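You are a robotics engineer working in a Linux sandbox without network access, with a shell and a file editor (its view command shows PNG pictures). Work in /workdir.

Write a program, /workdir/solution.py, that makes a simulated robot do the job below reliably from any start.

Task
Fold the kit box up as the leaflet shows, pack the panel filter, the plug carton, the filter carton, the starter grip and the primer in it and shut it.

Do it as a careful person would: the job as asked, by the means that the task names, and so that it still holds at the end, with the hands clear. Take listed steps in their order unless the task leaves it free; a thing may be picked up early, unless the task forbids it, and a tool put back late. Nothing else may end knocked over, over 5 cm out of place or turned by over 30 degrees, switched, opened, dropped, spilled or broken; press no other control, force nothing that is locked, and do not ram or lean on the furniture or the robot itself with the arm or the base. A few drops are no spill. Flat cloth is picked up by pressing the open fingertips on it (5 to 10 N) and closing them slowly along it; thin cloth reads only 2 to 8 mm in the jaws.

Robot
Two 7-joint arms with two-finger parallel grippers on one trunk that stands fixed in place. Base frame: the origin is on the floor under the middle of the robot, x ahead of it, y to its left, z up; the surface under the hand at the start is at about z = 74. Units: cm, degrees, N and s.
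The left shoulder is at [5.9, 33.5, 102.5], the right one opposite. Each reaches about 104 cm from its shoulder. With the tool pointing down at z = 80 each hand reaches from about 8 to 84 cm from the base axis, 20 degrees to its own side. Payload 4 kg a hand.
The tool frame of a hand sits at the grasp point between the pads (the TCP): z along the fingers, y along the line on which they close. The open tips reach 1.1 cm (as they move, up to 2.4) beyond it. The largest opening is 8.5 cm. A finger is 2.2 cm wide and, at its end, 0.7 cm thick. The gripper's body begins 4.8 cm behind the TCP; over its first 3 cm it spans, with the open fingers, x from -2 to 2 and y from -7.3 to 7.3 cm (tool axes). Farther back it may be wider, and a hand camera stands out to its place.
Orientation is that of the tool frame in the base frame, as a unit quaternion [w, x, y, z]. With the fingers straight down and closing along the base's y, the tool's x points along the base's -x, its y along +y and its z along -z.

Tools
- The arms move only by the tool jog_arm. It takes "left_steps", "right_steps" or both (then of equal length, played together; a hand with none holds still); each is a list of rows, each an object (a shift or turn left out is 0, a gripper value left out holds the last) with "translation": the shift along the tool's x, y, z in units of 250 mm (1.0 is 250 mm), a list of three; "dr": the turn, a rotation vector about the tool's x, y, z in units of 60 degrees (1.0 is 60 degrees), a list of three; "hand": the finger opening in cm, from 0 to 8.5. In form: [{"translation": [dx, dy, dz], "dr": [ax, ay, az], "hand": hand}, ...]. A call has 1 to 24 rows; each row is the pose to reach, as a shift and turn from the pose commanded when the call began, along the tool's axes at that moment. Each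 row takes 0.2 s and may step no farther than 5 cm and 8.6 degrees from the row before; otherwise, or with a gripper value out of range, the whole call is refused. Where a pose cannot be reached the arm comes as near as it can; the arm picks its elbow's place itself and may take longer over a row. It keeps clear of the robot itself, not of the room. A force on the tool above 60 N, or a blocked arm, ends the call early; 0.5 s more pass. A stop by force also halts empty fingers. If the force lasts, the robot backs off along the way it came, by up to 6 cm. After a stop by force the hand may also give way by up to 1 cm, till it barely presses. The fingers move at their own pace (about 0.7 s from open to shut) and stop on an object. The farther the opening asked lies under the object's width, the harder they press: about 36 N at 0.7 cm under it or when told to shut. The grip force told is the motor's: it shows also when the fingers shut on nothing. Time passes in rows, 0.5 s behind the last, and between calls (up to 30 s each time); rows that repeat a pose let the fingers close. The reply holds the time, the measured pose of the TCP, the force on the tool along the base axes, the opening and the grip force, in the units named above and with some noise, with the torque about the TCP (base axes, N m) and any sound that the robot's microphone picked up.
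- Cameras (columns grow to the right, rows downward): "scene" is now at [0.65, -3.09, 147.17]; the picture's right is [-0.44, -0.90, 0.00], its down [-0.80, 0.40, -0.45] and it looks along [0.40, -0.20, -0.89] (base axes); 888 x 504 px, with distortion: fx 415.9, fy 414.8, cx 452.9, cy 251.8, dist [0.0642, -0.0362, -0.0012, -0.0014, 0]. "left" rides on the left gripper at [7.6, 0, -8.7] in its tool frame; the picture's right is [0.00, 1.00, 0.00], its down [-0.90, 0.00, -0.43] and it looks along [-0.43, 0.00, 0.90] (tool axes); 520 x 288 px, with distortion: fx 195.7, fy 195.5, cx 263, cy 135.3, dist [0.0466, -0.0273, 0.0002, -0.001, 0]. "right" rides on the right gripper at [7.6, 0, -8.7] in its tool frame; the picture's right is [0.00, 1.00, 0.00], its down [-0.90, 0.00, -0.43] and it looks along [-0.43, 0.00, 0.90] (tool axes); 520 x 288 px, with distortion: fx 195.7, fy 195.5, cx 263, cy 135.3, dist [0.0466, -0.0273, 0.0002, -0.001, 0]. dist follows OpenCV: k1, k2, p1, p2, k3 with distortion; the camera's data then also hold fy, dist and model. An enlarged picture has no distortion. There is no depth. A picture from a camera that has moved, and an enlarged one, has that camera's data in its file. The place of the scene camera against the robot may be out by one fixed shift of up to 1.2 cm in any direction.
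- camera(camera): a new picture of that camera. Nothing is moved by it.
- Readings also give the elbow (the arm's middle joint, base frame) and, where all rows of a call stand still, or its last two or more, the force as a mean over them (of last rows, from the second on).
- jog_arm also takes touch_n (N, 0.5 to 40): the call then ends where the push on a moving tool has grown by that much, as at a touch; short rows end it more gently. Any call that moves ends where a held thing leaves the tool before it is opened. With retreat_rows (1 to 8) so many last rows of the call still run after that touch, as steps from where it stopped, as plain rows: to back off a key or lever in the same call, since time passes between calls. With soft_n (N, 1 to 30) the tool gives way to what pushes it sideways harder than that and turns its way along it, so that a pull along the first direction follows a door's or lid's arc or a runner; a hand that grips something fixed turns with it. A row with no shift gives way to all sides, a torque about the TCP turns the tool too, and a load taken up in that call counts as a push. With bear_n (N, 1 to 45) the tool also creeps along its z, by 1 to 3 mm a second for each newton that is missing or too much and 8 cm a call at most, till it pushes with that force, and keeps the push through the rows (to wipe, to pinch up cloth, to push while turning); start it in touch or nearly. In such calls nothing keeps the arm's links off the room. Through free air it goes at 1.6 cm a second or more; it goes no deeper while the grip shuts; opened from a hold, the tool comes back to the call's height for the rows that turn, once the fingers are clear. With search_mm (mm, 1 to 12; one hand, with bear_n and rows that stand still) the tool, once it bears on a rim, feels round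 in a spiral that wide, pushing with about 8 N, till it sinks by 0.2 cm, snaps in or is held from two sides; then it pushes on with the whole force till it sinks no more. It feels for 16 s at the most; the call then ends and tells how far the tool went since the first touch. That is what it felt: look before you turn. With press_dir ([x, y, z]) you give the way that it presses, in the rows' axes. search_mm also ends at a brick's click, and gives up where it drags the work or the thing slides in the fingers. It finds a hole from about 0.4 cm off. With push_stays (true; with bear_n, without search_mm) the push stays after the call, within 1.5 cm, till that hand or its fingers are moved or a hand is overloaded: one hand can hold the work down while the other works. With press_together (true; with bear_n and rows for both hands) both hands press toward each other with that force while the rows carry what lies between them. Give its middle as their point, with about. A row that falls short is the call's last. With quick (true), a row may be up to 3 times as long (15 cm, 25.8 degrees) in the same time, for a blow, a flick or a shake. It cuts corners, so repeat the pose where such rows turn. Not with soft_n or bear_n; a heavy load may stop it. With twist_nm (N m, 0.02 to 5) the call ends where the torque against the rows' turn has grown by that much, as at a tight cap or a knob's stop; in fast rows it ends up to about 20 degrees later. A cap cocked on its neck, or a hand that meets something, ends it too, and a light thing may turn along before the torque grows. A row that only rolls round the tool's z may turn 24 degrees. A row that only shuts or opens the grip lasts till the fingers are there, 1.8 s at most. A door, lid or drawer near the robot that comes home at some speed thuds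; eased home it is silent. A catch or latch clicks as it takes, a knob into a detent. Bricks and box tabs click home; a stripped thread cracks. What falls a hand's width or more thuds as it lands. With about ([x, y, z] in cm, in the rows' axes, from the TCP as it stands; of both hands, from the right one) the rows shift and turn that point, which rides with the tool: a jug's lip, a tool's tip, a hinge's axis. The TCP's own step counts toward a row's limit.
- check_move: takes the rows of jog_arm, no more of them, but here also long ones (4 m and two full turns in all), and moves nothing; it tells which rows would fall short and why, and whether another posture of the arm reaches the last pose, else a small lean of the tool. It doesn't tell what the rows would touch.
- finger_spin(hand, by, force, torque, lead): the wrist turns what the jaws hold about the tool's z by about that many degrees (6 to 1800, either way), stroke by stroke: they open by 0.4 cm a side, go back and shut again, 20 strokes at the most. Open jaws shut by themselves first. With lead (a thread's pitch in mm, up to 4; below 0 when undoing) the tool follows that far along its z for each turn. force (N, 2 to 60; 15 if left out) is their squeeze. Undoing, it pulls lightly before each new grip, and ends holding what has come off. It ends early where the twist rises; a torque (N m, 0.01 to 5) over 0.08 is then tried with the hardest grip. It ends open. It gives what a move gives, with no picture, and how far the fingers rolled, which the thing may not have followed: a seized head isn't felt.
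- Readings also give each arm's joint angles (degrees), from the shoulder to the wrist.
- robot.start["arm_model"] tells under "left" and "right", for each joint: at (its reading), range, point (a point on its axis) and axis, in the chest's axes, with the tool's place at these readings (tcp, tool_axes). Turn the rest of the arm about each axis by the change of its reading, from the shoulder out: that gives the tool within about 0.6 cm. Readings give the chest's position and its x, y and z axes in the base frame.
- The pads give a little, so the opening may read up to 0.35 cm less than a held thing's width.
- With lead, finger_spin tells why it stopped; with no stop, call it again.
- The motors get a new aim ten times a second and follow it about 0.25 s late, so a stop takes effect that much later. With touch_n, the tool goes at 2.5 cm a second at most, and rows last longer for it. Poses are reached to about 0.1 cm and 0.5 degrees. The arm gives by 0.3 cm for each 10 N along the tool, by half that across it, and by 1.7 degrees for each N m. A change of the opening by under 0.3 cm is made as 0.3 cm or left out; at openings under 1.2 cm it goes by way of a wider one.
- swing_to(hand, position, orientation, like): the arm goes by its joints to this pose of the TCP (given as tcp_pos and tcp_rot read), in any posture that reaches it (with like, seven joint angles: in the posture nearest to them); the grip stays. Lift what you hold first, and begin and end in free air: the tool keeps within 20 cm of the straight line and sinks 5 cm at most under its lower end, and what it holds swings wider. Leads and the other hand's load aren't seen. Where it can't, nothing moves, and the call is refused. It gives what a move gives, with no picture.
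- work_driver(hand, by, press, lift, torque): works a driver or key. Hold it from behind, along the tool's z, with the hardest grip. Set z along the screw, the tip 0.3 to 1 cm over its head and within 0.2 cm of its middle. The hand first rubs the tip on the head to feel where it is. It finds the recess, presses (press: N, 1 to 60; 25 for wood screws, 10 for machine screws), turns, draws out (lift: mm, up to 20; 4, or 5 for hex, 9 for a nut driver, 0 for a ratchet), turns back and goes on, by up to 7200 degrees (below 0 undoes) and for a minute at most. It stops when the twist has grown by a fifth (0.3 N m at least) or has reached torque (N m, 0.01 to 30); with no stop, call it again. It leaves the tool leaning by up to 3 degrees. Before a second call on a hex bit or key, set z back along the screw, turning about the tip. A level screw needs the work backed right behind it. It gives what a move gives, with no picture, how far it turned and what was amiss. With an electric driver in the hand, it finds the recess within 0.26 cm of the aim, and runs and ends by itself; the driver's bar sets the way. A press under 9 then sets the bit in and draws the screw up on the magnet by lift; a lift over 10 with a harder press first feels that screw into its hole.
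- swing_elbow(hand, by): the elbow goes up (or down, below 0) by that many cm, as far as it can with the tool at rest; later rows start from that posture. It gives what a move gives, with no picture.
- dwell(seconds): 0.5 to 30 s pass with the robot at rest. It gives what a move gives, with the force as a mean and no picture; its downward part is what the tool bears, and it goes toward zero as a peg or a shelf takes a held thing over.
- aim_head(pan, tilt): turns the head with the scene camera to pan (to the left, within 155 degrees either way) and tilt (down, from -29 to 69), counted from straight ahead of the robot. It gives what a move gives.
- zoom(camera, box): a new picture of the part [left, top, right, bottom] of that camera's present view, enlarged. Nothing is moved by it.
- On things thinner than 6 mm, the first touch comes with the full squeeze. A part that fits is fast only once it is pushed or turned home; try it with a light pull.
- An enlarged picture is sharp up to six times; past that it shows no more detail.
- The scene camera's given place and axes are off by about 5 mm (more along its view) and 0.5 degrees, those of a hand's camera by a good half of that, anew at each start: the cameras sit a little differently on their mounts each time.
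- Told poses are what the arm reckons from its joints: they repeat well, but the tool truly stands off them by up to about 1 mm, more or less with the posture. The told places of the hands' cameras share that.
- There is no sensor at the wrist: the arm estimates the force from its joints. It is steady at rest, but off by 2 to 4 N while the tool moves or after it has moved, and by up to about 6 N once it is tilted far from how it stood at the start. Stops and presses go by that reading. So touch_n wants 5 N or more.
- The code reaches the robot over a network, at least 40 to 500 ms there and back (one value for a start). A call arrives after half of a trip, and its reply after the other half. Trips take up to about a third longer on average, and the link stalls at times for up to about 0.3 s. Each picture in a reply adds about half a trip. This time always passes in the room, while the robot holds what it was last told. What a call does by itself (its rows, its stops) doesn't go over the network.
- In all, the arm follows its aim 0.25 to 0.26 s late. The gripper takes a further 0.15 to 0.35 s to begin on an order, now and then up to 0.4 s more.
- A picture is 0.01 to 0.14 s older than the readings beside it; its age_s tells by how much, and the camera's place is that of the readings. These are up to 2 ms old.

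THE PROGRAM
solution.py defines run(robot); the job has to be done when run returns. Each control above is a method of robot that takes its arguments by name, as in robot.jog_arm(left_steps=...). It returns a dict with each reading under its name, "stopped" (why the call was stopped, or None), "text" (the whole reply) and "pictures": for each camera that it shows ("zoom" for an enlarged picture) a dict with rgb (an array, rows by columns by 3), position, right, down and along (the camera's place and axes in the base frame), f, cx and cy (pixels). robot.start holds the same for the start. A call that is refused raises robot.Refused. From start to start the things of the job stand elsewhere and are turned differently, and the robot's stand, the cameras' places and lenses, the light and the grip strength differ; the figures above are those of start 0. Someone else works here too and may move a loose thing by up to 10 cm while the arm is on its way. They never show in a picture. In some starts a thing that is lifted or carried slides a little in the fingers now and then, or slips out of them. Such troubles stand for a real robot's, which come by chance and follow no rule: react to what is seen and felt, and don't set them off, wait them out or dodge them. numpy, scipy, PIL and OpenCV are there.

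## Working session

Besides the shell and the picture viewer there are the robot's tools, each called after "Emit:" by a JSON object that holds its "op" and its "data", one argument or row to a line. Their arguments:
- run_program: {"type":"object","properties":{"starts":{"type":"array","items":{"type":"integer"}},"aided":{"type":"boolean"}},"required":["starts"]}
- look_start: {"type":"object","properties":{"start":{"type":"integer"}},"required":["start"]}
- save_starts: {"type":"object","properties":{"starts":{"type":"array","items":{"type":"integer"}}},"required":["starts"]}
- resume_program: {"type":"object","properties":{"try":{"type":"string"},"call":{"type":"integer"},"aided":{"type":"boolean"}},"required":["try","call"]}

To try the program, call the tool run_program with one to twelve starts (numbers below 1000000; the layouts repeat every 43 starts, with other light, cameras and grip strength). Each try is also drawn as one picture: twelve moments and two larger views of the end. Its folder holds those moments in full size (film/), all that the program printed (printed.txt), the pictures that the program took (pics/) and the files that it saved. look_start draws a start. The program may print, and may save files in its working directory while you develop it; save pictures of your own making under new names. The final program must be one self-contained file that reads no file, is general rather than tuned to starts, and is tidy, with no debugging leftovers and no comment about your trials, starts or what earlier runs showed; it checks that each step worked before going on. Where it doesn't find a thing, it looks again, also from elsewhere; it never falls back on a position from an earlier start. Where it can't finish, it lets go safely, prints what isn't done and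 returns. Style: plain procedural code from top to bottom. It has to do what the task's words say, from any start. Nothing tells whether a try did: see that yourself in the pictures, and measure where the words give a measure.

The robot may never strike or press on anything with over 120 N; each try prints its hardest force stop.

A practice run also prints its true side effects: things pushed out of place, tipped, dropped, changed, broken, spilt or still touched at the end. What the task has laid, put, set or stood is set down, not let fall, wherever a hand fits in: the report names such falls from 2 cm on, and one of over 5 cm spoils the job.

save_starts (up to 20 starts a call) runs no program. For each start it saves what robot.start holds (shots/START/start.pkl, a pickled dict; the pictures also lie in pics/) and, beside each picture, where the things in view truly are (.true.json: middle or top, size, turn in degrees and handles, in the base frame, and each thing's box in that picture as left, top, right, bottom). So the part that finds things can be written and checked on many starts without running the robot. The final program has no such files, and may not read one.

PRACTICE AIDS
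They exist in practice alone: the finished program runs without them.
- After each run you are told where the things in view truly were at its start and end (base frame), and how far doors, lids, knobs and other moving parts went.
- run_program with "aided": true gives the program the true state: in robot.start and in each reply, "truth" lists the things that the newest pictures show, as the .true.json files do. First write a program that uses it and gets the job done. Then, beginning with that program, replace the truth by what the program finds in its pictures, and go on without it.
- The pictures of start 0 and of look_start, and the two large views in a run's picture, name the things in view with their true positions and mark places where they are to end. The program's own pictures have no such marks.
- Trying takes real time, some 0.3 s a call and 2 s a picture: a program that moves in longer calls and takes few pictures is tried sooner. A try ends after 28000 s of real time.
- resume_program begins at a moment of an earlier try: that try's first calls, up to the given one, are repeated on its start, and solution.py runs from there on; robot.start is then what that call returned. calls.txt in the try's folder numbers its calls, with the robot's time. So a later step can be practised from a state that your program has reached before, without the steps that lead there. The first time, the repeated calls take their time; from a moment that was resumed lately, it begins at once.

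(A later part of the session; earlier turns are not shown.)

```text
truly, at the start (base frame, cm): kit box middle [52.3, 0.2, 74.1], turned -94.0 degrees; panel filter middle [47.8, 22.6, 75.0], turned 95.0 degrees; kit box inside top [52.5, 0.2, 74.3], turned -94.0 degrees; plug carton middle [40.6, 37.8, 75.1], turned 4.0 degrees; filter carton middle [60.1, -32.9, 75.1], turned 4.0 degrees; starter grip middle [47.1, -21.7, 74.9], turned -60.0 degrees; primer middle [54.0, 28.0, 75.1], turned 152.0 degrees; kit box right side middle [51.4, -11.9, 74.1], turned to 0.0 degrees (shut 90.0, open 0.0); kit box right back ear middle [61.0, -12.6, 74.1], turned to 0.0 degrees (shut 90.0, open 0.0); kit box right front ear middle [41.7, -11.2, 74.1], turned to -0.0 degrees (shut 90.0, open 0.0); kit box right lid wing middle [70.5, -12.2, 74.1], turned to 0.0 degrees (shut 90.0, open 0.0); kit box left side middle [53.2, 12.3, 74.1], turned to 0.0 degrees (shut 90.0, open 0.0); kit box left front ear middle [43.5, 13.0, 74.1], turned to -0.0 degrees (shut 90.0, open 0.0); leaflet middle [76.6, -40.1, 87.3], turned -89.0 degrees; kit box back wall middle [61.9, -0.5, 74.1], turned to -0.0 degrees (shut 90.0, open 0.0); kit box left back ear middle [62.8, 11.5, 74.1], turned to 0.0 degrees (shut 90.0, open 0.0)
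truly, at the end (base frame, cm): kit box middle [46.5, 4.1, 74.1], turned -83.0 degrees; panel filter middle [44.4, 8.4, 75.3], turned -173.0 degrees; kit box inside top [46.6, 4.1, 74.3], turned -83.0 degrees; plug carton middle [49.7, 8.4, 75.4], turned -82.0 degrees; filter carton middle [45.3, -1.5, 75.4], turned 7.0 degrees; starter grip middle [50.2, 0.3, 75.2], turned -82.0 degrees; primer middle [44.9, 2.9, 75.4], turned 69.0 degrees; kit box left side middle [45.3, 13.7, 76.6], turned to 89.5 degrees (shut 90.0, open 0.0); kit box left lid wing middle [45.8, 13.2, 77.0], turned to 90.5 degrees (shut 90.0, open 0.0); kit box right side middle [47.6, -5.5, 76.6], turned to 89.5 degrees (shut 90.0, open 0.0); kit box right lid wing middle [48.0, -5.0, 77.0], turned to 91.2 degrees (shut 90.0, open 0.0); kit box right front ear middle [40.5, -3.5, 76.6], turned to 89.6 degrees (shut 90.0, open 0.0); kit box left front ear middle [38.8, 9.9, 76.6], turned to 89.6 degrees (shut 90.0, open 0.0); kit box left back ear middle [52.4, 11.8, 76.6], turned to 89.8 degrees (shut 90.0, open 0.0); kit box right back ear middle [54.1, -1.9, 76.6], turned to 89.8 degrees (shut 90.0, open 0.0); kit box wall top middle [39.7, 3.2, 79.1], turned to 75.3 degrees (shut 90.0, open 0.0)
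truly, parts that move: kit box right side turns from 90 (shut) to 0 (open) degrees: 0 at the start, 0 to 151.7 on the way, 89.5 at the end; kit box right back ear turns from 90 (shut) to 0 (open) degrees: 0 at the start, -44.7 to 157.9 on the way, 89.8 at the end; kit box right front ear turns from 90 (shut) to 0 (open) degrees: -0 at the start, -44.8 to 159.2 on the way, 89.6 at the end; kit box right lid wing turns from 90 (shut) to 0 (open) degrees: 0 at the start, 0 to 172 on the way, 91.2 at the end; kit box left side turns from 90 (shut) to 0 (open) degrees: 0 at the start, 0 to 150.6 on the way, 89.5 at the end; kit box left front ear turns from 90 (shut) to 0 (open) degrees: -0 at the start, -40.8 to 157.4 on the way, 89.6 at the end; kit box back wall turns from 90 (shut) to 0 (open) degrees: -0 at the start, -0.2 to 90.5 on the way, 86.5 at the end; kit box left back ear turns from 90 (shut) to 0 (open) degrees: 0 at the start, -40.8 to 154.8 on the way, 89.8 at the end
417 The kit box is folded, packed and shut.
417 end t=898

start 95: the program ran to its end; ended at 855 s after 402 calls; force stops 0; side effects: none; picture: runs/079_start95/film.png
truly, at the start (base frame, cm): kit box middle [49.0, 0.2, 74.1], turned -58.0 degrees; panel filter middle [45.0, 30.7, 75.0], turned -169.0 degrees; kit box inside top [49.1, 0.2, 74.3], turned -58.0 degrees; plug carton middle [34.1, 22.2, 75.1], turned -141.0 degrees; filter carton middle [60.2, -28.5, 75.1], turned 94.0 degrees; starter grip middle [32.4, -24.3, 74.9], turned -116.0 degrees; primer middle [43.8, 23.8, 75.1], turned -165.0 degrees; kit box right front ear middle [47.2, -15.3, 74.1], turned to -0.0 degrees (shut 90.0, open 0.0); kit box left lid wing middle [59.2, 19.7, 74.1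], turned to 0.0 degrees (shut 90.0, open 0.0); kit box right side middle [55.4, -10.1, 74.1], turned to 0.0 degrees (shut 90.0, open 0.0); kit box left back ear middle [50.6, 15.5, 74.1], turned to 0.0 degrees (shut 90.0, open 0.0); kit box wall top middle [38.5, -6.5, 74.1], turned to -0.0 degrees (shut 90.0, open 0.0); kit box front wall middle [40.8, -5.0, 74.1], turned to -0.0 degrees (shut 90.0, open 0.0); kit box inner wall middle [36.2, -7.9, 74.1], turned to -0.0 degrees (shut 90.0, open 0.0); kit box right back ear middle [63.5, -5.0, 74.1], turned to 0.0 degrees (shut 90.0, open 0.0); kit box lid flap middle [72.1, 14.8, 74.1], turned to 0.0 degrees (shut 90.0, open 0.0)
truly, at the end (base frame, cm): kit box middle [43.4, 4.0, 74.1], turned -77.0 degrees; panel filter middle [41.0, 8.1, 75.3], turned -167.0 degrees; kit box inside top [43.6, 4.0, 74.3], turned -77.0 degrees; plug carton middle [46.2, 8.6, 75.4], turned 103.0 degrees; filter carton middle [42.8, -1.6, 75.4], turned 12.0 degrees; starter grip middle [47.5, 0.6, 75.2], turned -77.0 degrees; primer middle [41.9, 2.8, 75.4], turned 117.0 degrees; kit box left side middle [41.3, 13.4, 76.6], turned to 89.5 degrees (shut 90.0, open 0.0); kit box left lid wing middle [41.8, 13.1, 77.0], turned to 89.9 degrees (shut 90.0, open 0.0); kit box right side middle [45.5, -5.4, 76.6], turned to 89.5 degrees (shut 90.0, open 0.0); kit box right lid wing middle [45.8, -4.9, 77.0], turned to 89.3 degrees (shut 90.0, open 0.0); kit box right front ear middle [38.2, -4.1, 76.6], turned to 89.6 degrees (shut 90.0, open 0.0); kit box left front ear middle [35.2, 9.1, 76.6], turned to 89.6 degrees (shut 90.0, open 0.0); kit box left back ear middle [48.5, 12.3, 76.6], turned to 89.7 degrees (shut 90.0, open 0.0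); kit box right back ear middle [51.6, -1.2, 76.6], turned to 89.7 degrees (shut 90.0, open 0.0); kit box wall top middle [36.7, 2.5, 79.1], turned to 77.3 degrees (shut 90.0, open 0.0)
truly, parts that move: kit box right front ear turns from 90 (shut) to 0 (open) degrees: -0 at the start, -35 to 158.1 on the way, 89.6 at the end; kit box left lid wing turns from 90 (shut) to 0 (open) degrees: 0 at the start, 0 to 171.3 on the way, 89.9 at the end; kit box right side turns from 90 (shut) to 0 (open) degrees: 0 at the start, 0 to 149.1 on the way, 89.5 at the end; kit box left back ear turns from 90 (shut) to 0 (open) degrees: 0 at the start, -51.8 to 155.2 on the way, 89.7 at the end; kit box wall top turns from 90 (shut) to 0 (open) degrees: -0 at the start, -0 to 80.8 on the way, 77.3 at the end; kit box front wall turns from 90 (shut) to 0 (open) degrees: -0 at the start, -0.1 to 90.7 on the way, 89.6 at the end; kit box inner wall turns from 90 (shut) to 0 (open) degrees: -0 at the start, -0 to 141 on the way, 101.6 at the end; kit box right back ear turns from 90 (shut) to 0 (open) degrees: 0 at the start, -35 to 156.2 on the way, 89.7 at the end
402 The kit box is folded, packed and shut.
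402 end t=853

start 97: the program ran to its end; ended at 829 s after 408 calls; force stops 0; side effects: none; picture: runs/079_start97/film.png
truly, at the start (base frame, cm): kit box middle [57.2, 14.4, 74.1], turned -78.0 degrees; panel filter middle [43.2, 51.1, 75.0], turned -118.0 degrees; kit box inside top [57.4, 14.4, 74.3], turned -78.0 degrees; plug carton middle [35.0, 41.7, 75.1], turned 157.0 degrees; filter carton middle [44.0, -8.6, 75.1], turned 18.0 degrees; starter grip middle [56.5, -10.0, 74.9], turned -42.0 degrees; primer middle [42.9, 30.7, 75.1], turned 154.0 degrees; kit box inner wall middle [42.4, 11.2, 74.1], turned to -0.0 degrees (shut 90.0, open 0.0); kit box wall top middle [45.1, 11.8, 74.1], turned to -0.0 degrees (shut 90.0, open 0.0); kit box right front ear middle [50.2, 0.5, 74.1], turned to -0.0 degrees (shut 90.0, open 0.0); kit box front wall middle [47.8, 12.4, 74.1], turned to -0.0 degrees (shut 90.0, open 0.0); kit box right side middle [59.7, 2.6, 74.1], turned to 0.0 degrees (shut 90.0, open 0.0); kit box left front ear middle [45.1, 24.2, 74.1], turned to -0.0 degrees (shut 90.0, open 0.0); kit box left side middle [54.6, 26.2, 74.1], turned to 0.0 degrees (shut 90.0, open 0.0); kit box left back ear middle [64.0, 28.2, 74.1], turned to 0.0 degrees (shut 90.0, open 0.0); kit box right back ear middle [69.1, 4.6, 74.1], turned to 0.0 degrees (shut 90.0, open 0.0)
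truly, at the end (base frame, cm): kit box middle [45.2, 13.9, 74.1], turned -82.0 degrees; panel filter middle [43.2, 18.4, 75.3], turned 7.0 degrees; kit box inside top [45.4, 13.9, 74.3], turned -82.0 degrees; plug carton middle [48.4, 18.3, 75.4], turned 98.0 degrees; filter carton middle [44.2, 8.6, 75.4], turned 7.0 degrees; starter grip middle [49.3, 10.3, 75.2], turned 97.0 degrees; primer middle [43.8, 13.0, 75.4], turned 69.0 degrees; kit box left side middle [43.9, 23.5, 76.6], turned to 89.5 degrees (shut 90.0, open 0.0); kit box left lid wing middle [44.4, 23.1, 77.0], turned to 89.2 degrees (shut 90.0, open 0.0); kit box right side middle [46.5, 4.3, 76.6], turned to 89.5 degrees (shut 90.0, open 0.0); kit box right lid wing middle [46.9, 4.8, 77.0], turned to 89.2 degrees (shut 90.0, open 0.0); kit box right front ear middle [39.3, 6.3, 76.6], turned to 89.6 degrees (shut 90.0, open 0.0); kit box left back ear middle [51.1, 21.7, 76.6], turned to 89.8 degrees (shut 90.0, open 0.0); kit box right back ear middle [52.9, 8.0, 76.6], turned to 89.8 degrees (shut 90.0, open 0.0); kit box wall top middle [38.4, 13.0, 79.1], turned to 74.8 degrees (shut 90.0, open 0.0); kit box lid middle [45.9, 14.0, 78.8], turned to 94.2 degrees (shut 90.0, open 0.0)
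truly, parts that move: kit box inner wall turns from 90 (shut) to 0 (open) degrees: -0 at the start, -0 to 145.2 on the way, 104.1 at the end; kit box wall top turns from 90 (shut) to 0 (open) degrees: -0 at the start, -0 to 80 on the way, 74.8 at the end; kit box right front ear turns from 90 (shut) to 0 (open) degrees: -0 at the start, -39.8 to 157 on the way, 89.6 at the end; kit box front wall turns from 90 (shut) to 0 (open) degrees: -0 at the start, -0.1 to 90.7 on the way, 89.6 at the end; kit box right side turns from 90 (shut) to 0 (open) degrees: 0 at the start, 0 to 150.3 on the way, 89.5 at the end; kit box left front ear turns from 90 (shut) to 0 (open) degrees: -0 at the start, -36.3 to 158.6 on the way, 89.6 at the end; kit box left side turns from 90 (shut) to 0 (open) degrees: 0 at the start, 0 to 149.4 on the way, 89.5 at the end; kit box left back ear turns from 90 (shut) to 0 (open) degrees: 0 at the start, -36.3 to 156.6 on the way, 89.8 at the end
408 The kit box is folded, packed and shut.
408 end t=827

start 98: the program ran to its end; ended at 808 s after 404 calls; force stops 0; side effects: none; picture: runs/079_start98/film.png
truly, at the start (base frame, cm): kit box middle [45.2, 2.3, 74.1], turned -83.0 degrees; panel filter middle [39.1, 22.9, 75.0], turned -10.0 degrees; kit box inside top [45.4, 2.3, 74.3], turned -83.0 degrees; plug carton middle [49.2, 23.7, 75.1], turned -154.0 degrees; filter carton middle [32.0, -24.6, 75.1], turned -98.0 degrees; starter grip middle [69.1, -19.1, 74.9], turned 153.0 degrees; primer middle [29.1, 26.6, 75.1], turned 40.0 degrees; kit box left back ear middle [53.3, 15.4, 74.1], turned to 0.0 degrees (shut 90.0, open 0.0); kit box left lid wing middle [62.8, 15.5, 74.1], turned to 0.0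 degrees (shut 90.0, open 0.0); kit box right side middle [46.6, -9.7, 74.1], turned to 0.0 degrees (shut 90.0, open 0.0); kit box left side middle [43.8, 14.3, 74.1], turned to 0.0 degrees (shut 90.0, open 0.0); kit box right front ear middle [37.0, -10.9, 74.1], turned to -0.0 degrees (shut 90.0, open 0.0); kit box right back ear middle [56.1, -8.6, 74.1], turned to 0.0 degrees (shut 90.0, open 0.0); kit box front wall middle [35.6, 1.2, 74.1], turned to -0.0 degrees (shut 90.0, open 0.0); kit box wall top middle [32.9, 0.8, 74.1], turned to -0.0 degrees (shut 90.0, open 0.0); kit box back wall middle [54.8, 3.4, 74.1], turned to -0.0 degrees (shut 90.0, open 0.0)
truly, at the end (base frame, cm): kit box middle [44.2, 5.9, 74.1], turned -78.0 degrees; panel filter middle [41.7, 10.0, 75.3], turned 12.0 degrees; kit box inside top [44.4, 5.9, 74.3], turned -78.0 degrees; plug carton middle [47.0, 10.4, 75.4], turned 102.0 degrees; filter carton middle [43.3, 0.2, 75.4], turned -168.0 degrees; starter grip middle [48.3, 2.5, 75.2], turned -78.0 degrees; primer middle [42.9, 4.7, 75.4], turned -39.0 degrees; kit box left side middle [42.2, 15.3, 76.6], turned to 89.5 degrees (shut 90.0, open 0.0); kit box left lid wing middle [42.7, 15.0, 77.0], turned to 89.0 degrees (shut 90.0, open 0.0); kit box right side middle [46.2, -3.6, 76.6], turned to 89.5 degrees (shut 90.0, open 0.0); kit box right lid wing middle [46.6, -3.0, 77.0], turned to 89.2 degrees (shut 90.0, open 0.0); kit box right front ear middle [38.9, -2.1, 76.6], turned to 89.6 degrees (shut 90.0, open 0.0); kit box left front ear middle [36.1, 11.0, 76.6], turned to 89.6 degrees (shut 90.0, open 0.0); kit box left back ear middle [49.4, 14.1, 76.6], turned to 89.7 degrees (shut 90.0, open 0.0); kit box right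 back ear middle [52.3, 0.6, 76.6], turned to 89.7 degrees (shut 90.0, open 0.0); kit box wall top middle [37.5, 4.4, 79.1], turned to 76.6 degrees (shut 90.0, open 0.0)
truly, parts that move: kit box left back ear turns from 90 (shut) to 0 (open) degrees: 0 at the start, -43.3 to 155.7 on the way, 89.7 at the end; kit box left lid wing turns from 90 (shut) to 0 (open) degrees: 0 at the start, 0 to 170.2 on the way, 89 at the end; kit box right side turns from 90 (shut) to 0 (open) degrees: 0 at the start, 0 to 149 on the way, 89.5 at the end; kit box left side turns from 90 (shut) to 0 (open) degrees: 0 at the start, 0 to 151.4 on the way, 89.5 at the end; kit box right front ear turns from 90 (shut) to 0 (open) degrees: -0 at the start, -34.9 to 157.5 on the way, 89.6 at the end; kit box right back ear turns from 90 (shut) to 0 (open) degrees: 0 at the start, -34.9 to 156.4 on the way, 89.7 at the end; kit box front wall turns from 90 (shut) to 0 (open) degrees: -0 at the start, -0.1 to 91 on the way, 89.6 at the end; kit box wall top turns from 90 (shut) to 0 (open) degrees: -0 at the start, -0 to 80.2 on the way, 76.6 at the end
404 The kit box is folded, packed and shut.
404 end t=805

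start 99: the program ran to its end; ended at 995 s after 467 calls; force stops 0; side effects: none; picture: runs/079_start99/film.png
truly, at the start (base frame, cm): kit box middle [56.0, -5.2, 74.1], turned -66.0 degrees; panel filter middle [34.1, 18.8, 75.0], turned -38.0 degrees; kit box inside top [56.1, -5.1, 74.3], turned -66.0 degrees; plug carton middle [35.8, 8.9, 75.1], turned 156.0 degrees; filter carton middle [44.6, -36.6, 75.1], turned 49.0 degrees; starter grip middle [33.1, -16.8, 74.9], turned -129.0 degrees; primer middle [49.6, 20.1, 75.1], turned -178.0 degrees; kit box right front ear middle [52.1, -20.3, 74.1], turned to -0.0 degrees (shut 90.0, open 0.0); kit box right side middle [61.0, -16.3, 74.1], turned to 0.0 degrees (shut 90.0, open 0.0); kit box wall top middle [44.7, -10.3, 74.1], turned to -0.0 degrees (shut 90.0, open 0.0); kit box front wall middle [47.2, -9.2, 74.1], turned to -0.0 degrees (shut 90.0, open 0.0); kit box inner wall middle [42.2, -11.4, 74.1], turned to -0.0 degrees (shut 90.0, open 0.0); kit box left side middle [51.0, 5.8, 74.1], turned to 0.0 degrees (shut 90.0, open 0.0); kit box left front ear middle [42.1, 1.8, 74.1], turned to -0.0 degrees (shut 90.0, open 0.0); kit box right back ear middle [69.7, -12.3, 74.1], turned to 0.0 degrees (shut 90.0, open 0.0); leaflet middle [70.4, -42.5, 87.3], turned -84.0 degrees
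truly, at the end (base frame, cm): kit box middle [44.5, 2.2, 74.1], turned -79.0 degrees; panel filter middle [42.2, 6.4, 75.3], turned 11.0 degrees; kit box inside top [44.7, 2.2, 74.3], turned -79.0 degrees; plug carton middle [47.3, 6.7, 75.4], turned 101.0 degrees; filter carton middle [43.5, -3.4, 75.4], turned 11.0 degrees; starter grip middle [48.5, -1.4, 75.2], turned -79.0 degrees; primer middle [43.1, 1.0, 75.4], turned 103.0 degrees; kit box left side middle [42.6, 11.6, 76.6], turned to 89.5 degrees (shut 90.0, open 0.0); kit box left lid wing middle [43.1, 11.3, 77.0], turned to 89.8 degrees (shut 90.0, open 0.0); kit box right side middle [46.4, -7.3, 76.6], turned to 89.5 degrees (shut 90.0, open 0.0); kit box right lid wing middle [46.7, -6.8, 77.0], turned to 89.4 degrees (shut 90.0, open 0.0); kit box left front ear middle [36.5, 7.4, 76.6], turned to 89.6 degrees (shut 90.0, open 0.0); kit box left back ear middle [49.8, 10.3, 76.6], turned to 89.8 degrees (shut 90.0, open 0.0); kit box right back ear middle [52.5, -3.3, 76.6], turned to 89.8 degrees (shut 90.0, open 0.0); kit box wall top middle [37.8, 0.8, 79.2], turned to 73.7 degrees (shut 90.0, open 0.0); kit box lid middle [45.2, 2.3, 78.9], turned to 94.0 degrees (shut 90.0, open 0.0)
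truly, parts that move: kit box right front ear turns from 90 (shut) to 0 (open) degrees: -0 at the start, -36.5 to 158 on the way, 89.6 at the end; kit box right side turns from 90 (shut) to 0 (open) degrees: 0 at the start, 0 to 149.4 on the way, 89.5 at the end; kit box wall top turns from 90 (shut) to 0 (open) degrees: -0 at the start, -0 to 79.5 on the way, 73.7 at the end; kit box front wall turns from 90 (shut) to 0 (open) degrees: -0 at the start, -0.1 to 90.6 on the way, 89.7 at the end; kit box inner wall turns from 90 (shut) to 0 (open) degrees: -0 at the start, -0 to 142.8 on the way, 105.1 at the end; kit box left side turns from 90 (shut) to 0 (open) degrees: 0 at the start, 0 to 151.9 on the way, 89.5 at the end; kit box left front ear turns from 90 (shut) to 0 (open) degrees: -0 at the start, -45.6 to 158.9 on the way, 89.6 at the end; kit box right back ear turns from 90 (shut) to 0 (open) degrees: 0 at the start, -36.4 to 155.6 on the way, 89.8 at the end
389 Trouble on the way to pack the filter carton: the filter carton is not in the hand.
467 The kit box is folded, packed and shut.
467 end t=992

start 100: the program ran to its end; ended at 784 s after 400 calls; force stops 0; side effects: none; picture: runs/079_start100/film.png
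truly, at the start (base frame, cm): kit box middle [52.1, 1.0, 74.1], turned -103.0 degrees; panel filter middle [43.9, 25.8, 75.0], turned 91.0 degrees; kit box inside top [52.2, 1.0, 74.3], turned -103.0 degrees; plug carton middle [55.9, 30.9, 75.1], turned 153.0 degrees; filter carton middle [34.3, -17.0, 75.1], turned -9.0 degrees; starter grip middle [51.8, -31.2, 74.9], turned 173.0 degrees; primer middle [37.0, 27.1, 75.1], turned 38.0 degrees; kit box right side middle [49.4, -10.8, 74.1], turned to 0.0 degrees (shut 90.0, open 0.0); kit box right back ear middle [58.8, -12.9, 74.1], turned to 0.0 degrees (shut 90.0, open 0.0); kit box right front ear middle [39.9, -8.7, 74.1], turned to -0.0 degrees (shut 90.0, open 0.0); kit box back wall middle [61.5, -1.1, 74.1], turned to -0.0 degrees (shut 90.0, open 0.0); kit box right lid wing middle [68.2, -13.9, 74.1], turned to 0.0 degrees (shut 90.0, open 0.0); kit box front wall middle [42.7, 3.1, 74.1], turned to -0.0 degrees (shut 90.0, open 0.0); kit box lid middle [70.3, -3.1, 74.1], turned to 0.0 degrees (shut 90.0, open 0.0); kit box left front ear middle [45.2, 14.9, 74.1], turned to -0.0 degrees (shut 90.0, open 0.0); kit box wall top middle [40.0, 3.7, 74.1], turned to -0.0 degrees (shut 90.0, open 0.0)
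truly, at the end (base frame, cm): kit box middle [44.1, -4.0, 74.1], turned -102.0 degrees; kit box inside top [44.3, -4.0, 74.3], turned -102.0 degrees; kit box right side middle [42.0, -13.5, 76.6], turned to 89.4 degrees (shut 90.0, open 0.0); kit box right lid wing middle [42.6, -13.1, 77.1], turned to 90.3 degrees (shut 90.0, open 0.0); kit box left side middle [46.2, 5.4, 76.6], turned to 89.4 degrees (shut 90.0, open 0.0); kit box left lid wing middle [46.5, 4.9, 77.1], turned to 88.8 degrees (shut 90.0, open 0.0); kit box left front ear middle [38.9, 4.0, 76.6], turned to 89.6 degrees (shut 90.0, open 0.0); kit box right front ear middle [36.0, -9.1, 76.6], turned to 89.6 degrees (shut 90.0, open 0.0); kit box right back ear middle [49.3, -12.2, 76.6], turned to 89.8 degrees (shut 90.0, open 0.0); kit box left back ear middle [52.2, 1.3, 76.6], turned to 89.7 degrees (shut 90.0, open 0.0); kit box wall top middle [37.4, -2.5, 79.1], turned to 77.0 degrees (shut 90.0, open 0.0); kit box lid middle [44.8, -4.2, 78.9], turned to 93.5 degrees (shut 90.0, open 0.0); kit box inner wall middle [37.8, -2.6, 76.8], turned to 102.0 degrees (shut 90.0, open 0.0); kit box lid flap middle [38.2, -2.7, 76.8], turned to 86.2 degrees (shut 90.0, open 0.0); kit box front wall middle [37.1, -2.5, 76.6], turned to 89.6 degrees (shut 90.0, open 0.0); kit box back wall middle [51.2, -5.6, 76.6], turned to 87.5 degrees (shut 90.0, open 0.0)
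truly, parts that move: kit box right side turns from 90 (shut) to 0 (open) degrees: 0 at the start, 0 to 149.7 on the way, 89.4 at the end; kit box right back ear turns from 90 (shut) to 0 (open) degrees: 0 at the start, -37.5 to 154.9 on the way, 89.8 at the end; kit box right front ear turns from 90 (shut) to 0 (open) degrees: -0 at the start, -37.5 to 158.4 on the way, 89.6 at the end; kit box back wall turns from 90 (shut) to 0 (open) degrees: -0 at the start, -0.2 to 90.5 on the way, 87.5 at the end; kit box right lid wing turns from 90 (shut) to 0 (open) degrees: 0 at the start, 0 to 172 on the way, 90.3 at the end; kit box front wall turns from 90 (shut) to 0 (open) degrees: -0 at the start, -0.1 to 91.7 on the way, 89.6 at the end; kit box lid turns from 90 (shut) to 0 (open) degrees: 0 at the start, 0 to 93.5 on the way, 93.5 at the end; kit box left front ear turns from 90 (shut) to 0 (open) degrees: -0 at the start, -34.1 to 158.7 on the way, 89.6 at the end
400 The kit box is folded, packed and shut.
400 end t=782

start 102: the program ran to its end; ended at 877 s after 415 calls; force stops 0; side effects: none; picture: runs/079_start102/film.png
truly, at the start (base frame, cm): kit box middle [43.1, -1.0, 74.1], turned -91.0 degrees; panel filter middle [27.9, 20.7, 75.0], turned -103.0 degrees; kit box inside top [43.3, -1.0, 74.3], turned -91.0 degrees; plug carton middle [43.9, 34.2, 75.1], turned 138.0 degrees; filter carton middle [32.4, -26.0, 75.1], turned 100.0 degrees; starter grip middle [43.6, -21.9, 74.9], turned 120.0 degrees; primer middle [63.9, 19.1, 75.1], turned 60.0 degrees; kit box left back ear middle [52.9, 10.8, 74.1], turned to 0.0 degrees (shut 90.0, open 0.0); kit box left side middle [43.4, 11.1, 74.1], turned to 0.0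 degrees (shut 90.0, open 0.0); kit box left lid wing middle [62.4, 9.6, 74.1], turned to 0.0 degrees (shut 90.0, open 0.0); kit box left front ear middle [33.6, 11.3, 74.1], turned to -0.0 degrees (shut 90.0, open 0.0); kit box right back ear middle [52.4, -13.3, 74.1], turned to 0.0 degrees (shut 90.0, open 0.0); kit box right side middle [42.8, -13.1, 74.1], turned to 0.0 degrees (shut 90.0, open 0.0); kit box right lid wing middle [61.8, -12.5, 74.1], turned to 0.0 degrees (shut 90.0, open 0.0); kit box back wall middle [52.7, -1.3, 74.1], turned to -0.0 degrees (shut 90.0, open 0.0); kit box lid middle [61.8, -1.5, 74.1], turned to 0.0 degrees (shut 90.0, open 0.0)
truly, at the end (base frame, cm): kit box middle [44.3, -4.3, 74.1], turned -101.0 degrees; kit box inside top [44.5, -4.3, 74.3], turned -101.0 degrees; kit box right side middle [42.4, -13.8, 76.6], turned to 89.7 degrees (shut 90.0, open 0.0); kit box right lid wing middle [43.0, -13.4, 76.9], turned to 90.4 degrees (shut 90.0, open 0.0); kit box left side middle [46.2, 5.2, 76.6], turned to 89.7 degrees (shut 90.0, open 0.0); kit box left lid wing middle [46.6, 4.7, 76.9], turned to 89.4 degrees (shut 90.0, open 0.0); kit box right front ear middle [36.3, -9.6, 76.6], turned to 89.6 degrees (shut 90.0, open 0.0); kit box right back ear middle [49.7, -12.4, 76.6], turned to 89.8 degrees (shut 90.0, open 0.0); kit box left back ear middle [52.4, 1.2, 76.6], turned to 89.8 degrees (shut 90.0, open 0.0); kit box wall top middle [37.6, -3.0, 79.1], turned to 76.2 degrees (shut 90.0, open 0.0); kit box lid middle [45.0, -4.4, 78.8], turned to 94.8 degrees (shut 90.0, open 0.0); kit box inner wall middle [38.0, -3.0, 76.8], turned to 102.7 degrees (shut 90.0, open 0.0); kit box front wall middle [37.3, -2.9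, 76.6], turned to 89.6 degrees (shut 90.0, open 0.0); kit box lid flap middle [38.4, -3.1, 76.5], turned to 84.9 degrees (shut 90.0, open 0.0); kit box back wall middle [51.4, -5.7, 76.6], turned to 87.6 degrees (shut 90.0, open 0.0)
truly, parts that move: kit box left back ear turns from 90 (shut) to 0 (open) degrees: 0 at the start, -36.1 to 157.3 on the way, 89.8 at the end; kit box left side turns from 90 (shut) to 0 (open) degrees: 0 at the start, 0 to 149.4 on the way, 89.7 at the end; kit box left lid wing turns from 90 (shut) to 0 (open) degrees: 0 at the start, 0 to 169.5 on the way, 89.4 at the end; kit box left front ear turns from 90 (shut) to 0 (open) degrees: -0 at the start, -36.1 to 158.9 on the way, 89.6 at the end; kit box right back ear turns from 90 (shut) to 0 (open) degrees: 0 at the start, -45.5 to 154.7 on the way, 89.8 at the end; kit box right side turns from 90 (shut) to 0 (open) degrees: 0 at the start, 0 to 151.9 on the way, 89.7 at the end; kit box right lid wing turns from 90 (shut) to 0 (open) degrees: 0 at the start, 0 to 171.3 on the way, 90.4 at the end; kit box back wall turns from 90 (shut) to 0 (open) degrees: -0 at the start, -0.2 to 90.5 on the way, 87.6 at the end
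415 The kit box is folded, packed and shut.
415 end t=875

start 104: the program ran to its end; ended at 806 s after 416 calls; force stops 0; side effects: none; picture: runs/079_start104/film.png
truly, at the start (base frame, cm): kit box middle [55.4, 5.0, 74.1], turned -106.0 degrees; panel filter middle [74.6, 24.7, 75.0], turned -171.0 degrees; kit box inside top [55.5, 5.0, 74.3], turned -106.0 degrees; plug carton middle [49.4, 33.9, 75.1], turned 68.0 degrees; filter carton middle [41.6, -14.5, 75.1], turned 39.0 degrees; starter grip middle [59.3, -21.7, 74.9], turned -157.0 degrees; primer middle [60.8, 22.9, 75.1], turned 135.0 degrees; kit box right front ear middle [42.6, -3.9, 74.1], turned to -0.0 degrees (shut 90.0, open 0.0); kit box right side middle [52.0, -6.6, 74.1], turned to 0.0 degrees (shut 90.0, open 0.0); kit box right back ear middle [61.2, -9.3, 74.1], turned to 0.0 degrees (shut 90.0, open 0.0); kit box left front ear middle [49.4, 19.4, 74.1], turned to -0.0 degrees (shut 90.0, open 0.0); kit box front wall middle [46.1, 7.7, 74.1], turned to -0.0 degrees (shut 90.0, open 0.0); kit box wall top middle [43.4, 8.5, 74.1], turned to -0.0 degrees (shut 90.0, open 0.0); kit box inner wall middle [40.8, 9.3, 74.1], turned to -0.0 degrees (shut 90.0, open 0.0); kit box back wall middle [64.6, 2.3, 74.1], turned to -0.0 degrees (shut 90.0, open 0.0); kit box left side middle [58.7, 16.7, 74.1], turned to 0.0 degrees (shut 90.0, open 0.0)
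truly, at the end (base frame, cm): kit box middle [46.4, 4.2, 74.1], turned -83.0 degrees; panel filter middle [44.4, 8.5, 75.3], turned -173.0 degrees; kit box inside top [46.5, 4.2, 74.3], turned -83.0 degrees; plug carton middle [49.8, 8.5, 75.4], turned 97.0 degrees; filter carton middle [45.2, -1.3, 75.4], turned 7.0 degrees; starter grip middle [50.2, 0.3, 75.2], turned -84.0 degrees; primer middle [44.8, 3.2, 75.4], turned 58.0 degrees; kit box left side middle [45.2, 13.8, 76.6], turned to 89.5 degrees (shut 90.0, open 0.0); kit box left lid wing middle [45.8, 13.4, 77.0], turned to 89.8 degrees (shut 90.0, open 0.0); kit box right side middle [47.5, -5.4, 76.6], turned to 89.5 degrees (shut 90.0, open 0.0); kit box right lid wing middle [47.9, -4.9, 77.0], turned to 89.4 degrees (shut 90.0, open 0.0); kit box right front ear middle [40.4, -3.3, 76.6], turned to 89.6 degrees (shut 90.0, open 0.0); kit box left front ear middle [38.8, 10.1, 76.6], turned to 89.6 degrees (shut 90.0, open 0.0); kit box left back ear middle [52.4, 11.8, 76.6], turned to 89.8 degrees (shut 90.0, open 0.0); kit box right back ear middle [54.0, -1.9, 76.6], turned to 89.8 degrees (shut 90.0, open 0.0); kit box wall top middle [39.6, 3.4, 79.1], turned to 74.5 degrees (shut 90.0, open 0.0)
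truly, parts that move: kit box right front ear turns from 90 (shut) to 0 (open) degrees: -0 at the start, -38.4 to 158.4 on the way, 89.6 at the end; kit box right side turns from 90 (shut) to 0 (open) degrees: 0 at the start, 0 to 150 on the way, 89.5 at the end; kit box right back ear turns from 90 (shut) to 0 (open) degrees: 0 at the start, -38.4 to 155.9 on the way, 89.8 at the end; kit box left front ear turns from 90 (shut) to 0 (open) degrees: -0 at the start, -32.5 to 157.2 on the way, 89.6 at the end; kit box front wall turns from 90 (shut) to 0 (open) degrees: -0 at the start, -0.1 to 91.5 on the way, 89.7 at the end; kit box wall top turns from 90 (shut) to 0 (open) degrees: -0 at the start, -0 to 80 on the way, 74.5 at the end; kit box inner wall turns from 90 (shut) to 0 (open) degrees: -0 at the start, -0 to 142 on the way, 104.3 at the end; kit box back wall turns from 90 (shut) to 0 (open) degrees: -0 at the start, -0.2 to 90.5 on the way, 86.5 at the end
416 The kit box is folded, packed and shut.
416 end t=804

start 105: the program ran to its end; ended at 879 s after 441 calls; force stops 0; side effects: none; picture: runs/079_start105/film.png
truly, at the start (base frame, cm): kit box middle [56.7, 12.8, 74.1], turned -88.0 degrees; panel filter middle [32.9, 31.7, 75.0], turned 42.0 degrees; kit box inside top [56.8, 12.8, 74.3], turned -88.0 degrees; plug carton middle [31.1, 9.1, 75.1], turned 122.0 degrees; filter carton middle [32.8, -25.8, 75.1], turned 113.0 degrees; starter grip middle [56.0, -10.6, 74.9], turned 66.0 degrees; primer middle [61.6, 37.0, 75.1], turned -90.0 degrees; kit box left front ear middle [46.6, 24.6, 74.1], turned to -0.0 degrees (shut 90.0, open 0.0); kit box right front ear middle [47.3, 0.4, 74.1], turned to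 -0.0 degrees (shut 90.0, open 0.0); kit box left side middle [56.3, 24.9, 74.1], turned to 0.0 degrees (shut 90.0, open 0.0); kit box right side middle [57.0, 0.7, 74.1], turned to 0.0 degrees (shut 90.0, open 0.0); kit box wall top middle [44.2, 12.5, 74.1], turned to -0.0 degrees (shut 90.0, open 0.0); kit box inner wall middle [41.5, 12.4, 74.1], turned to -0.0 degrees (shut 90.0, open 0.0); kit box front wall middle [47.0, 12.5, 74.1], turned to -0.0 degrees (shut 90.0, open 0.0); kit box left back ear middle [65.9, 25.2, 74.1], turned to 0.0 degrees (shut 90.0, open 0.0); kit box right back ear middle [66.6, 1.0, 74.1], turned to 0.0 degrees (shut 90.0, open 0.0)
truly, at the end (base frame, cm): kit box middle [44.9, 13.7, 74.1], turned -82.0 degrees; panel filter middle [42.7, 18.0, 75.3], turned 7.0 degrees; kit box inside top [45.1, 13.7, 74.3], turned -82.0 degrees; plug carton middle [47.9, 18.1, 75.4], turned 97.0 degrees; filter carton middle [43.6, 8.3, 75.4], turned 7.0 degrees; starter grip middle [48.6, 10.0, 75.2], turned 97.0 degrees; primer middle [43.2, 12.5, 75.4], turned -173.0 degrees; kit box left side middle [43.6, 23.3, 76.6], turned to 89.7 degrees (shut 90.0, open 0.0); kit box right side middle [46.2, 4.1, 76.6], turned to 89.7 degrees (shut 90.0, open 0.0); kit box left lid wing middle [44.2, 22.9, 76.9], turned to 89.6 degrees (shut 90.0, open 0.0); kit box right lid wing middle [46.6, 4.7, 76.9], turned to 89.5 degrees (shut 90.0, open 0.0); kit box right front ear middle [39.0, 6.1, 76.6], turned to 89.6 degrees (shut 90.0, open 0.0); kit box left back ear middle [50.8, 21.5, 76.6], turned to 89.8 degrees (shut 90.0, open 0.0); kit box right back ear middle [52.6, 7.8, 76.6], turned to 89.8 degrees (shut 90.0, open 0.0); kit box wall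 top middle [38.1, 12.8, 79.1], turned to 76.5 degrees (shut 90.0, open 0.0); kit box inner wall middle [38.5, 12.9, 76.8], turned to 102.5 degrees (shut 90.0, open 0.0)
truly, parts that move: kit box left front ear turns from 90 (shut) to 0 (open) degrees: -0 at the start, -33.9 to 156.7 on the way, 89.6 at the end; kit box right front ear turns from 90 (shut) to 0 (open) degrees: -0 at the start, -40.3 to 156 on the way, 89.6 at the end; kit box left side turns from 90 (shut) to 0 (open) degrees: 0 at the start, 0 to 148.8 on the way, 89.7 at the end; kit box right side turns from 90 (shut) to 0 (open) degrees: 0 at the start, 0 to 150.5 on the way, 89.7 at the end; kit box wall top turns from 90 (shut) to 0 (open) degrees: -0 at the start, -0 to 80.3 on the way, 76.5 at the end; kit box inner wall turns from 90 (shut) to 0 (open) degrees: -0 at the start, -0 to 142.8 on the way, 102.5 at the end; kit box front wall turns from 90 (shut) to 0 (open) degrees: -0 at the start, -0 to 90.9 on the way, 89.6 at the end; kit box left back ear turns from 90 (shut) to 0 (open) degrees: 0 at the start, -33.8 to 157.6 on the way, 89.8 at the end
313 Trouble on the way to pack the starter grip: the starter grip is not in the hand.
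329 Trouble on the way to pack the starter grip: the starter grip slipped out of the hand.
441 The kit box is folded, packed and shut.
441 end t=877
```

```bash
cd /workdir; for a in "90 322 360" "99 378 410" "105 300 350"; do set -- $a; echo "## $1"; awk -v a=$2 -v b=$3 '$1>=a && $1<=b' runs/079_start$1/log.txt | grep -v "LOC\|stow/park\|travel" | cut -c1-150; done
```

```text
## 90
322    . pack/put r[4.1, 3.2, 13.2] F[-0.0, -0.0, -0.0] w8.52/0
324    . pack/park r[23.9, -5.9, 17.0] F[-2.0, 1.0, 2.0] w8.52/0
324 PACKED starter grip True [4.1, 3.4, 360.1]
324 === STEP 9 pack the panel filter t=675
325 GRASP panel filter ('left', [47.5, 37.5, 76.8], 86, [0.0, 0.0, -1.0], 4.8, 6.6)
327 GRASP panel filter ('left', [47.4, 37.4, 76.8], 85, [0.0, 0.0, -1.0], 4.8, 6.6)
329    . pack/pick l[-27.2, 6.4, 6.0] F[0.0, -2.0, -1.0] w6.65/0
330    . pack/pick l[-27.2, 6.3, 1.2] F[1.0, -1.0, -1.0] w6.65/0
331    . pick/grip l[-27.2, 6.3, 0.8] F[1.0, -1.0, -2.0] w4.79/17
332    . pack/pick l[-27.3, 6.3, 3.7] F[0.0, 0.0, -1.0] w4.79/17
333 HELD panel filter True [-0.1, -0.0, 0.0] 0
335    . put/carry_to l[-4.6, -1.8, 6.8] F[1.0, -2.0, -2.0] w4.79/17
336    . pack/put l[-4.7, -1.8, 4.1] F[0.0, -0.0, -1.0] w4.79/18
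337    . pack/put l[-4.6, -1.8, 1.1] F[2.0, -1.0, 2.0] w4.79/17
338    . put/grip l[-4.6, -1.8, 1.1] F[1.0, -0.0, -1.0] w5.53/0
339    . pack/put l[-4.6, -1.8, 13.1] F[1.0, -2.0, -2.0] w8.52/0
341    . pack/park l[-24.0, -6.1, 17.1] F[1.0, 0.0, -2.0] w8.52/0
341 PACKED panel filter False [-4.6, -2.0, 89.9]
341 PRINT Trouble on the way to pack the panel filter: the panel filter does not lie in its place.
343 === STEP 9 pack the panel filter t=710
344 GRASP panel filter ('left', [41.3, 14.0, 77.1], 186, [0.0, 0.0, -1.0], 4.8, 6.6)
346 GRASP panel filter ('left', [41.3, 14.1, 77.1], 185, [0.0, 0.0, -1.0], 4.8, 6.6)
348    . pack/pick l[-4.7, -2.1, 6.2] F[2.0, -0.0, -2.0] w6.6/0
349    . pack/pick l[-4.7, -2.1, 1.4] F[1.0, -1.0, -2.0] w6.6/0
350    . pick/grip l[-4.7, -2.1, 1.0] F[1.0, -1.0, -1.0] w4.79/17
351    . pack/pick l[-4.7, -2.0, 3.9] F[0.0, -0.0, -2.0] w4.79/17
352 HELD panel filter True [0.2, -0.0, 0.0] 0
354    . put/carry_to l[-4.6, -1.7, 6.7] F[-0.0, -2.0, -3.0] w4.79/17
355    . pack/put l[-4.6, -1.7, 3.9] F[1.0, 0.0, -2.0] w4.79/17
356    . pack/put l[-4.6, -1.6, 1.0] F[-0.0, -1.0, 0.0] w4.79/17
357    . put/grip l[-4.6, -1.6, 1.0] F[-0.0, -0.0, -1.0] w5.53/0
358    . pack/put l[-4.6, -1.6, 13.1] F[0.0, -1.0, -2.0] w8.52/0
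359 PART panel filter left err 0.33 -0.2 tilt 0
360    . pack/park l[-24.0, -6.0, 17.0] F[1.0, 0.0, -2.0] w8.52/0
360 PACKED panel filter True [-4.6, -1.6, 90.0]
360 === STEP 10 pack the filter carton t=737
## 99
378 GRASP filter carton ('right', [44.6, -36.6, 77.0], 131, [0.0, 0.0, -1.0], 3.0, 4.8)
380    . pack/pick r[38.1, -6.2, 5.8] F[2.0, 2.0, 1.0] w4.84/0
381    . pack/pick r[38.2, -6.2, 1.0] F[1.0, 0.0, 2.0] w4.84/0
382    . pick/grip r[38.2, -6.2, 0.7] F[1.0, 0.0, 2.0] w2.73/0
383    . pick/grip r[38.2, -6.2, 0.7] F[1.0, 0.0, 2.0] w2.44/0
384    . pick/grip r[38.2, -6.2, 0.7] F[1.0, 0.0, 2.0] w2.11/0
385    . pick/grip r[38.2, -6.2, 0.7] F[1.0, 0.0, 2.0] w1.85/0
386    . pick/grip r[38.2, -6.2, 0.7] F[1.0, 0.0, 2.0] w1.52/0
387    . pick/grip r[38.2, -6.2, 0.7] F[1.0, 0.0, 2.0] w1.23/0
388    . pack/pick r[38.1, -6.2, 3.6] F[1.0, 2.0, -1.0] w1.23/0
389 HELD filter carton False [-6.5, -3.8, 3.0] 0
389 PRINT Trouble on the way to pack the filter carton: the filter carton is not in the hand.
390    . let_go/grip r[38.1, -6.2, 3.7] F[1.0, 2.0, -1.0] w3.23/0
392 === STEP 10 pack the filter carton t=844
395 GRASP filter carton ('right', [37.7, -38.9, 77.0], 134, [0.0, 0.0, -1.0], 3.0, 4.8)
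397 GRASP filter carton ('right', [37.5, -38.9, 77.0], 134, [0.0, 0.0, -1.0], 3.0, 4.8)
399    . pack/pick r[39.2, -13.7, 5.7] F[1.0, 1.0, -0.0] w4.84/0
400    . pack/pick r[39.2, -13.6, 0.9] F[1.0, 1.0, 1.0] w4.84/0
401    . pick/grip r[39.2, -13.6, 0.7] F[1.0, 1.0, 1.0] w2.97/8
402    . pack/pick r[39.2, -13.6, 3.6] F[2.0, 1.0, 0.0] w2.97/8
403 HELD filter carton True [-0.1, -0.0, 0.0] 0
405    . put/carry_to r[5.3, -2.1, 6.9] F[1.0, 1.0, 0.0] w2.97/8
406    . pack/put r[5.2, -2.2, 4.1] F[2.0, 1.0, 1.0] w2.97/8
407    . pack/put r[5.3, -2.1, 1.0] F[-0.0, 1.0, 1.0] w2.97/8
408    . put/grip r[5.3, -2.1, 1.1] F[-0.0, 1.0, 2.0] w3.72/0
409    . pack/put r[5.3, -2.1, 13.5] F[3.0, 1.0, 1.0] w8.51/0
## 105
300    . pack/put l[-4.0, 3.6, 1.0] F[-1.0, -0.0, -0.0] w2.2/9
301    . put/grip l[-3.9, 3.6, 0.9] F[0.0, 0.0, 0.0] w2.93/0
302    . pack/put l[-4.0, 3.6, 13.4] F[-3.0, -0.0, -2.0] w8.53/0
304    . pack/park l[-24.0, -6.0, 16.9] F[-1.0, 2.0, -1.0] w8.53/0
304 PACKED plug carton True [-4.0, 3.5, 179.6]
304 === STEP 8 pack the starter grip t=622
305 GRASP starter grip ('right', [56.0, -10.4, 77.0], 112, [0.0, 0.0, -1.0], 3.2, 5.0)
307 GRASP starter grip ('right', [56.0, -10.7, 77.0], 116, [0.0, 0.0, -1.0], 3.2, 5.0)
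309    . pack/pick r[25.3, 8.7, 5.7] F[-1.0, -1.0, 2.0] w5.04/0
310    . pack/pick r[25.3, 8.6, 0.9] F[1.0, -0.0, 1.0] w5.04/0
311    . pick/grip r[25.3, 8.6, 0.7] F[1.0, -0.0, 1.0] w3.21/18
312   TXT stopped in row 4 (right hand): the held thing left the tool; the commanded pose is now the measured one
312    . pack/pick r[25.3, 8.6, 3.6] F[0.0, -0.0, -1.0] w2.93/0
313 HELD starter grip False [-0.5, -0.0, 2.9] 0
313 PRINT Trouble on the way to pack the starter grip: the starter grip is not in the hand.
314    . let_go/grip r[25.3, 8.6, 3.8] F[0.0, -0.0, -1.0] w4.91/0
316 === STEP 8 pack the starter grip t=645
319 PART starter grip scene err 0.11 -3.0 tilt 0
319 GRASP starter grip ('right', [55.6, -10.9, 77.0], 120, [0.0, 0.0, -1.0], 3.2, 5.0)
321 GRASP starter grip ('right', [55.8, -11.1, 77.0], 116, [0.0, 0.0, -1.0], 3.2, 5.0)
323    . pack/pick r[25.8, 8.4, 5.7] F[1.0, -2.0, 1.0] w5.0/0
324    . pack/pick r[25.8, 8.4, 0.9] F[0.0, -3.0, 1.0] w5.0/0
325    . pick/grip r[25.8, 8.4, 0.7] F[0.0, -2.0, 1.0] w3.21/18
326    . pack/pick r[25.8, 8.5, 3.6] F[2.0, -1.0, 0.0] w3.21/18
327 HELD starter grip True [-0.0, -0.1, 0.0] 0
329   TXT stopped in row 10 (right hand): the held thing left the tool; the commanded pose is now the measured one
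329    . put/carry_to r[18.3, 4.4, 5.5] F[2.0, -1.0, 1.0] w2.93/0
329 PRINT Trouble on the way to pack the starter grip: the starter grip slipped out of the hand.
330    . let_go/grip r[18.3, 4.4, 5.8] F[3.0, -3.0, 1.0] w4.91/0
332 === STEP 8 pack the starter grip t=675
335 GRASP starter grip ('right', [51.8, -7.0, 77.0], 112, [0.0, 0.0, -1.0], 3.2, 5.0)
337 GRASP starter grip ('right', [51.9, -7.1, 77.0], 112, [0.0, 0.0, -1.0], 3.2, 5.0)
339    . pack/pick r[21.3, 4.9, 5.8] F[-1.0, -1.0, 1.0] w5.04/0
340    . pack/pick r[21.3, 4.9, 1.0] F[1.0, -1.0, 3.0] w5.04/0
341    . pick/grip r[21.3, 4.9, 0.7] F[1.0, -1.0, 3.0] w3.21/18
342    . pack/pick r[21.4, 4.9, 3.6] F[0.0, -2.0, 1.0] w3.21/18
343 HELD starter grip True [-0.1, -0.0, 0.0] 0
345    . put/carry_to r[4.0, 3.2, 6.9] F[-0.0, -1.0, 1.0] w3.21/18
346    . pack/put r[4.1, 3.2, 4.2] F[1.0, -1.0, 0.0] w3.21/18
347    . pack/put r[4.1, 3.2, 1.1] F[0.0, -3.0, 2.0] w3.21/18
348    . put/grip r[4.1, 3.2, 1.1] F[1.0, -3.0, 2.0] w3.92/0
349    . pack/put r[4.2, 3.2, 13.4] F[2.0, -1.0, -0.0] w8.53/0
```

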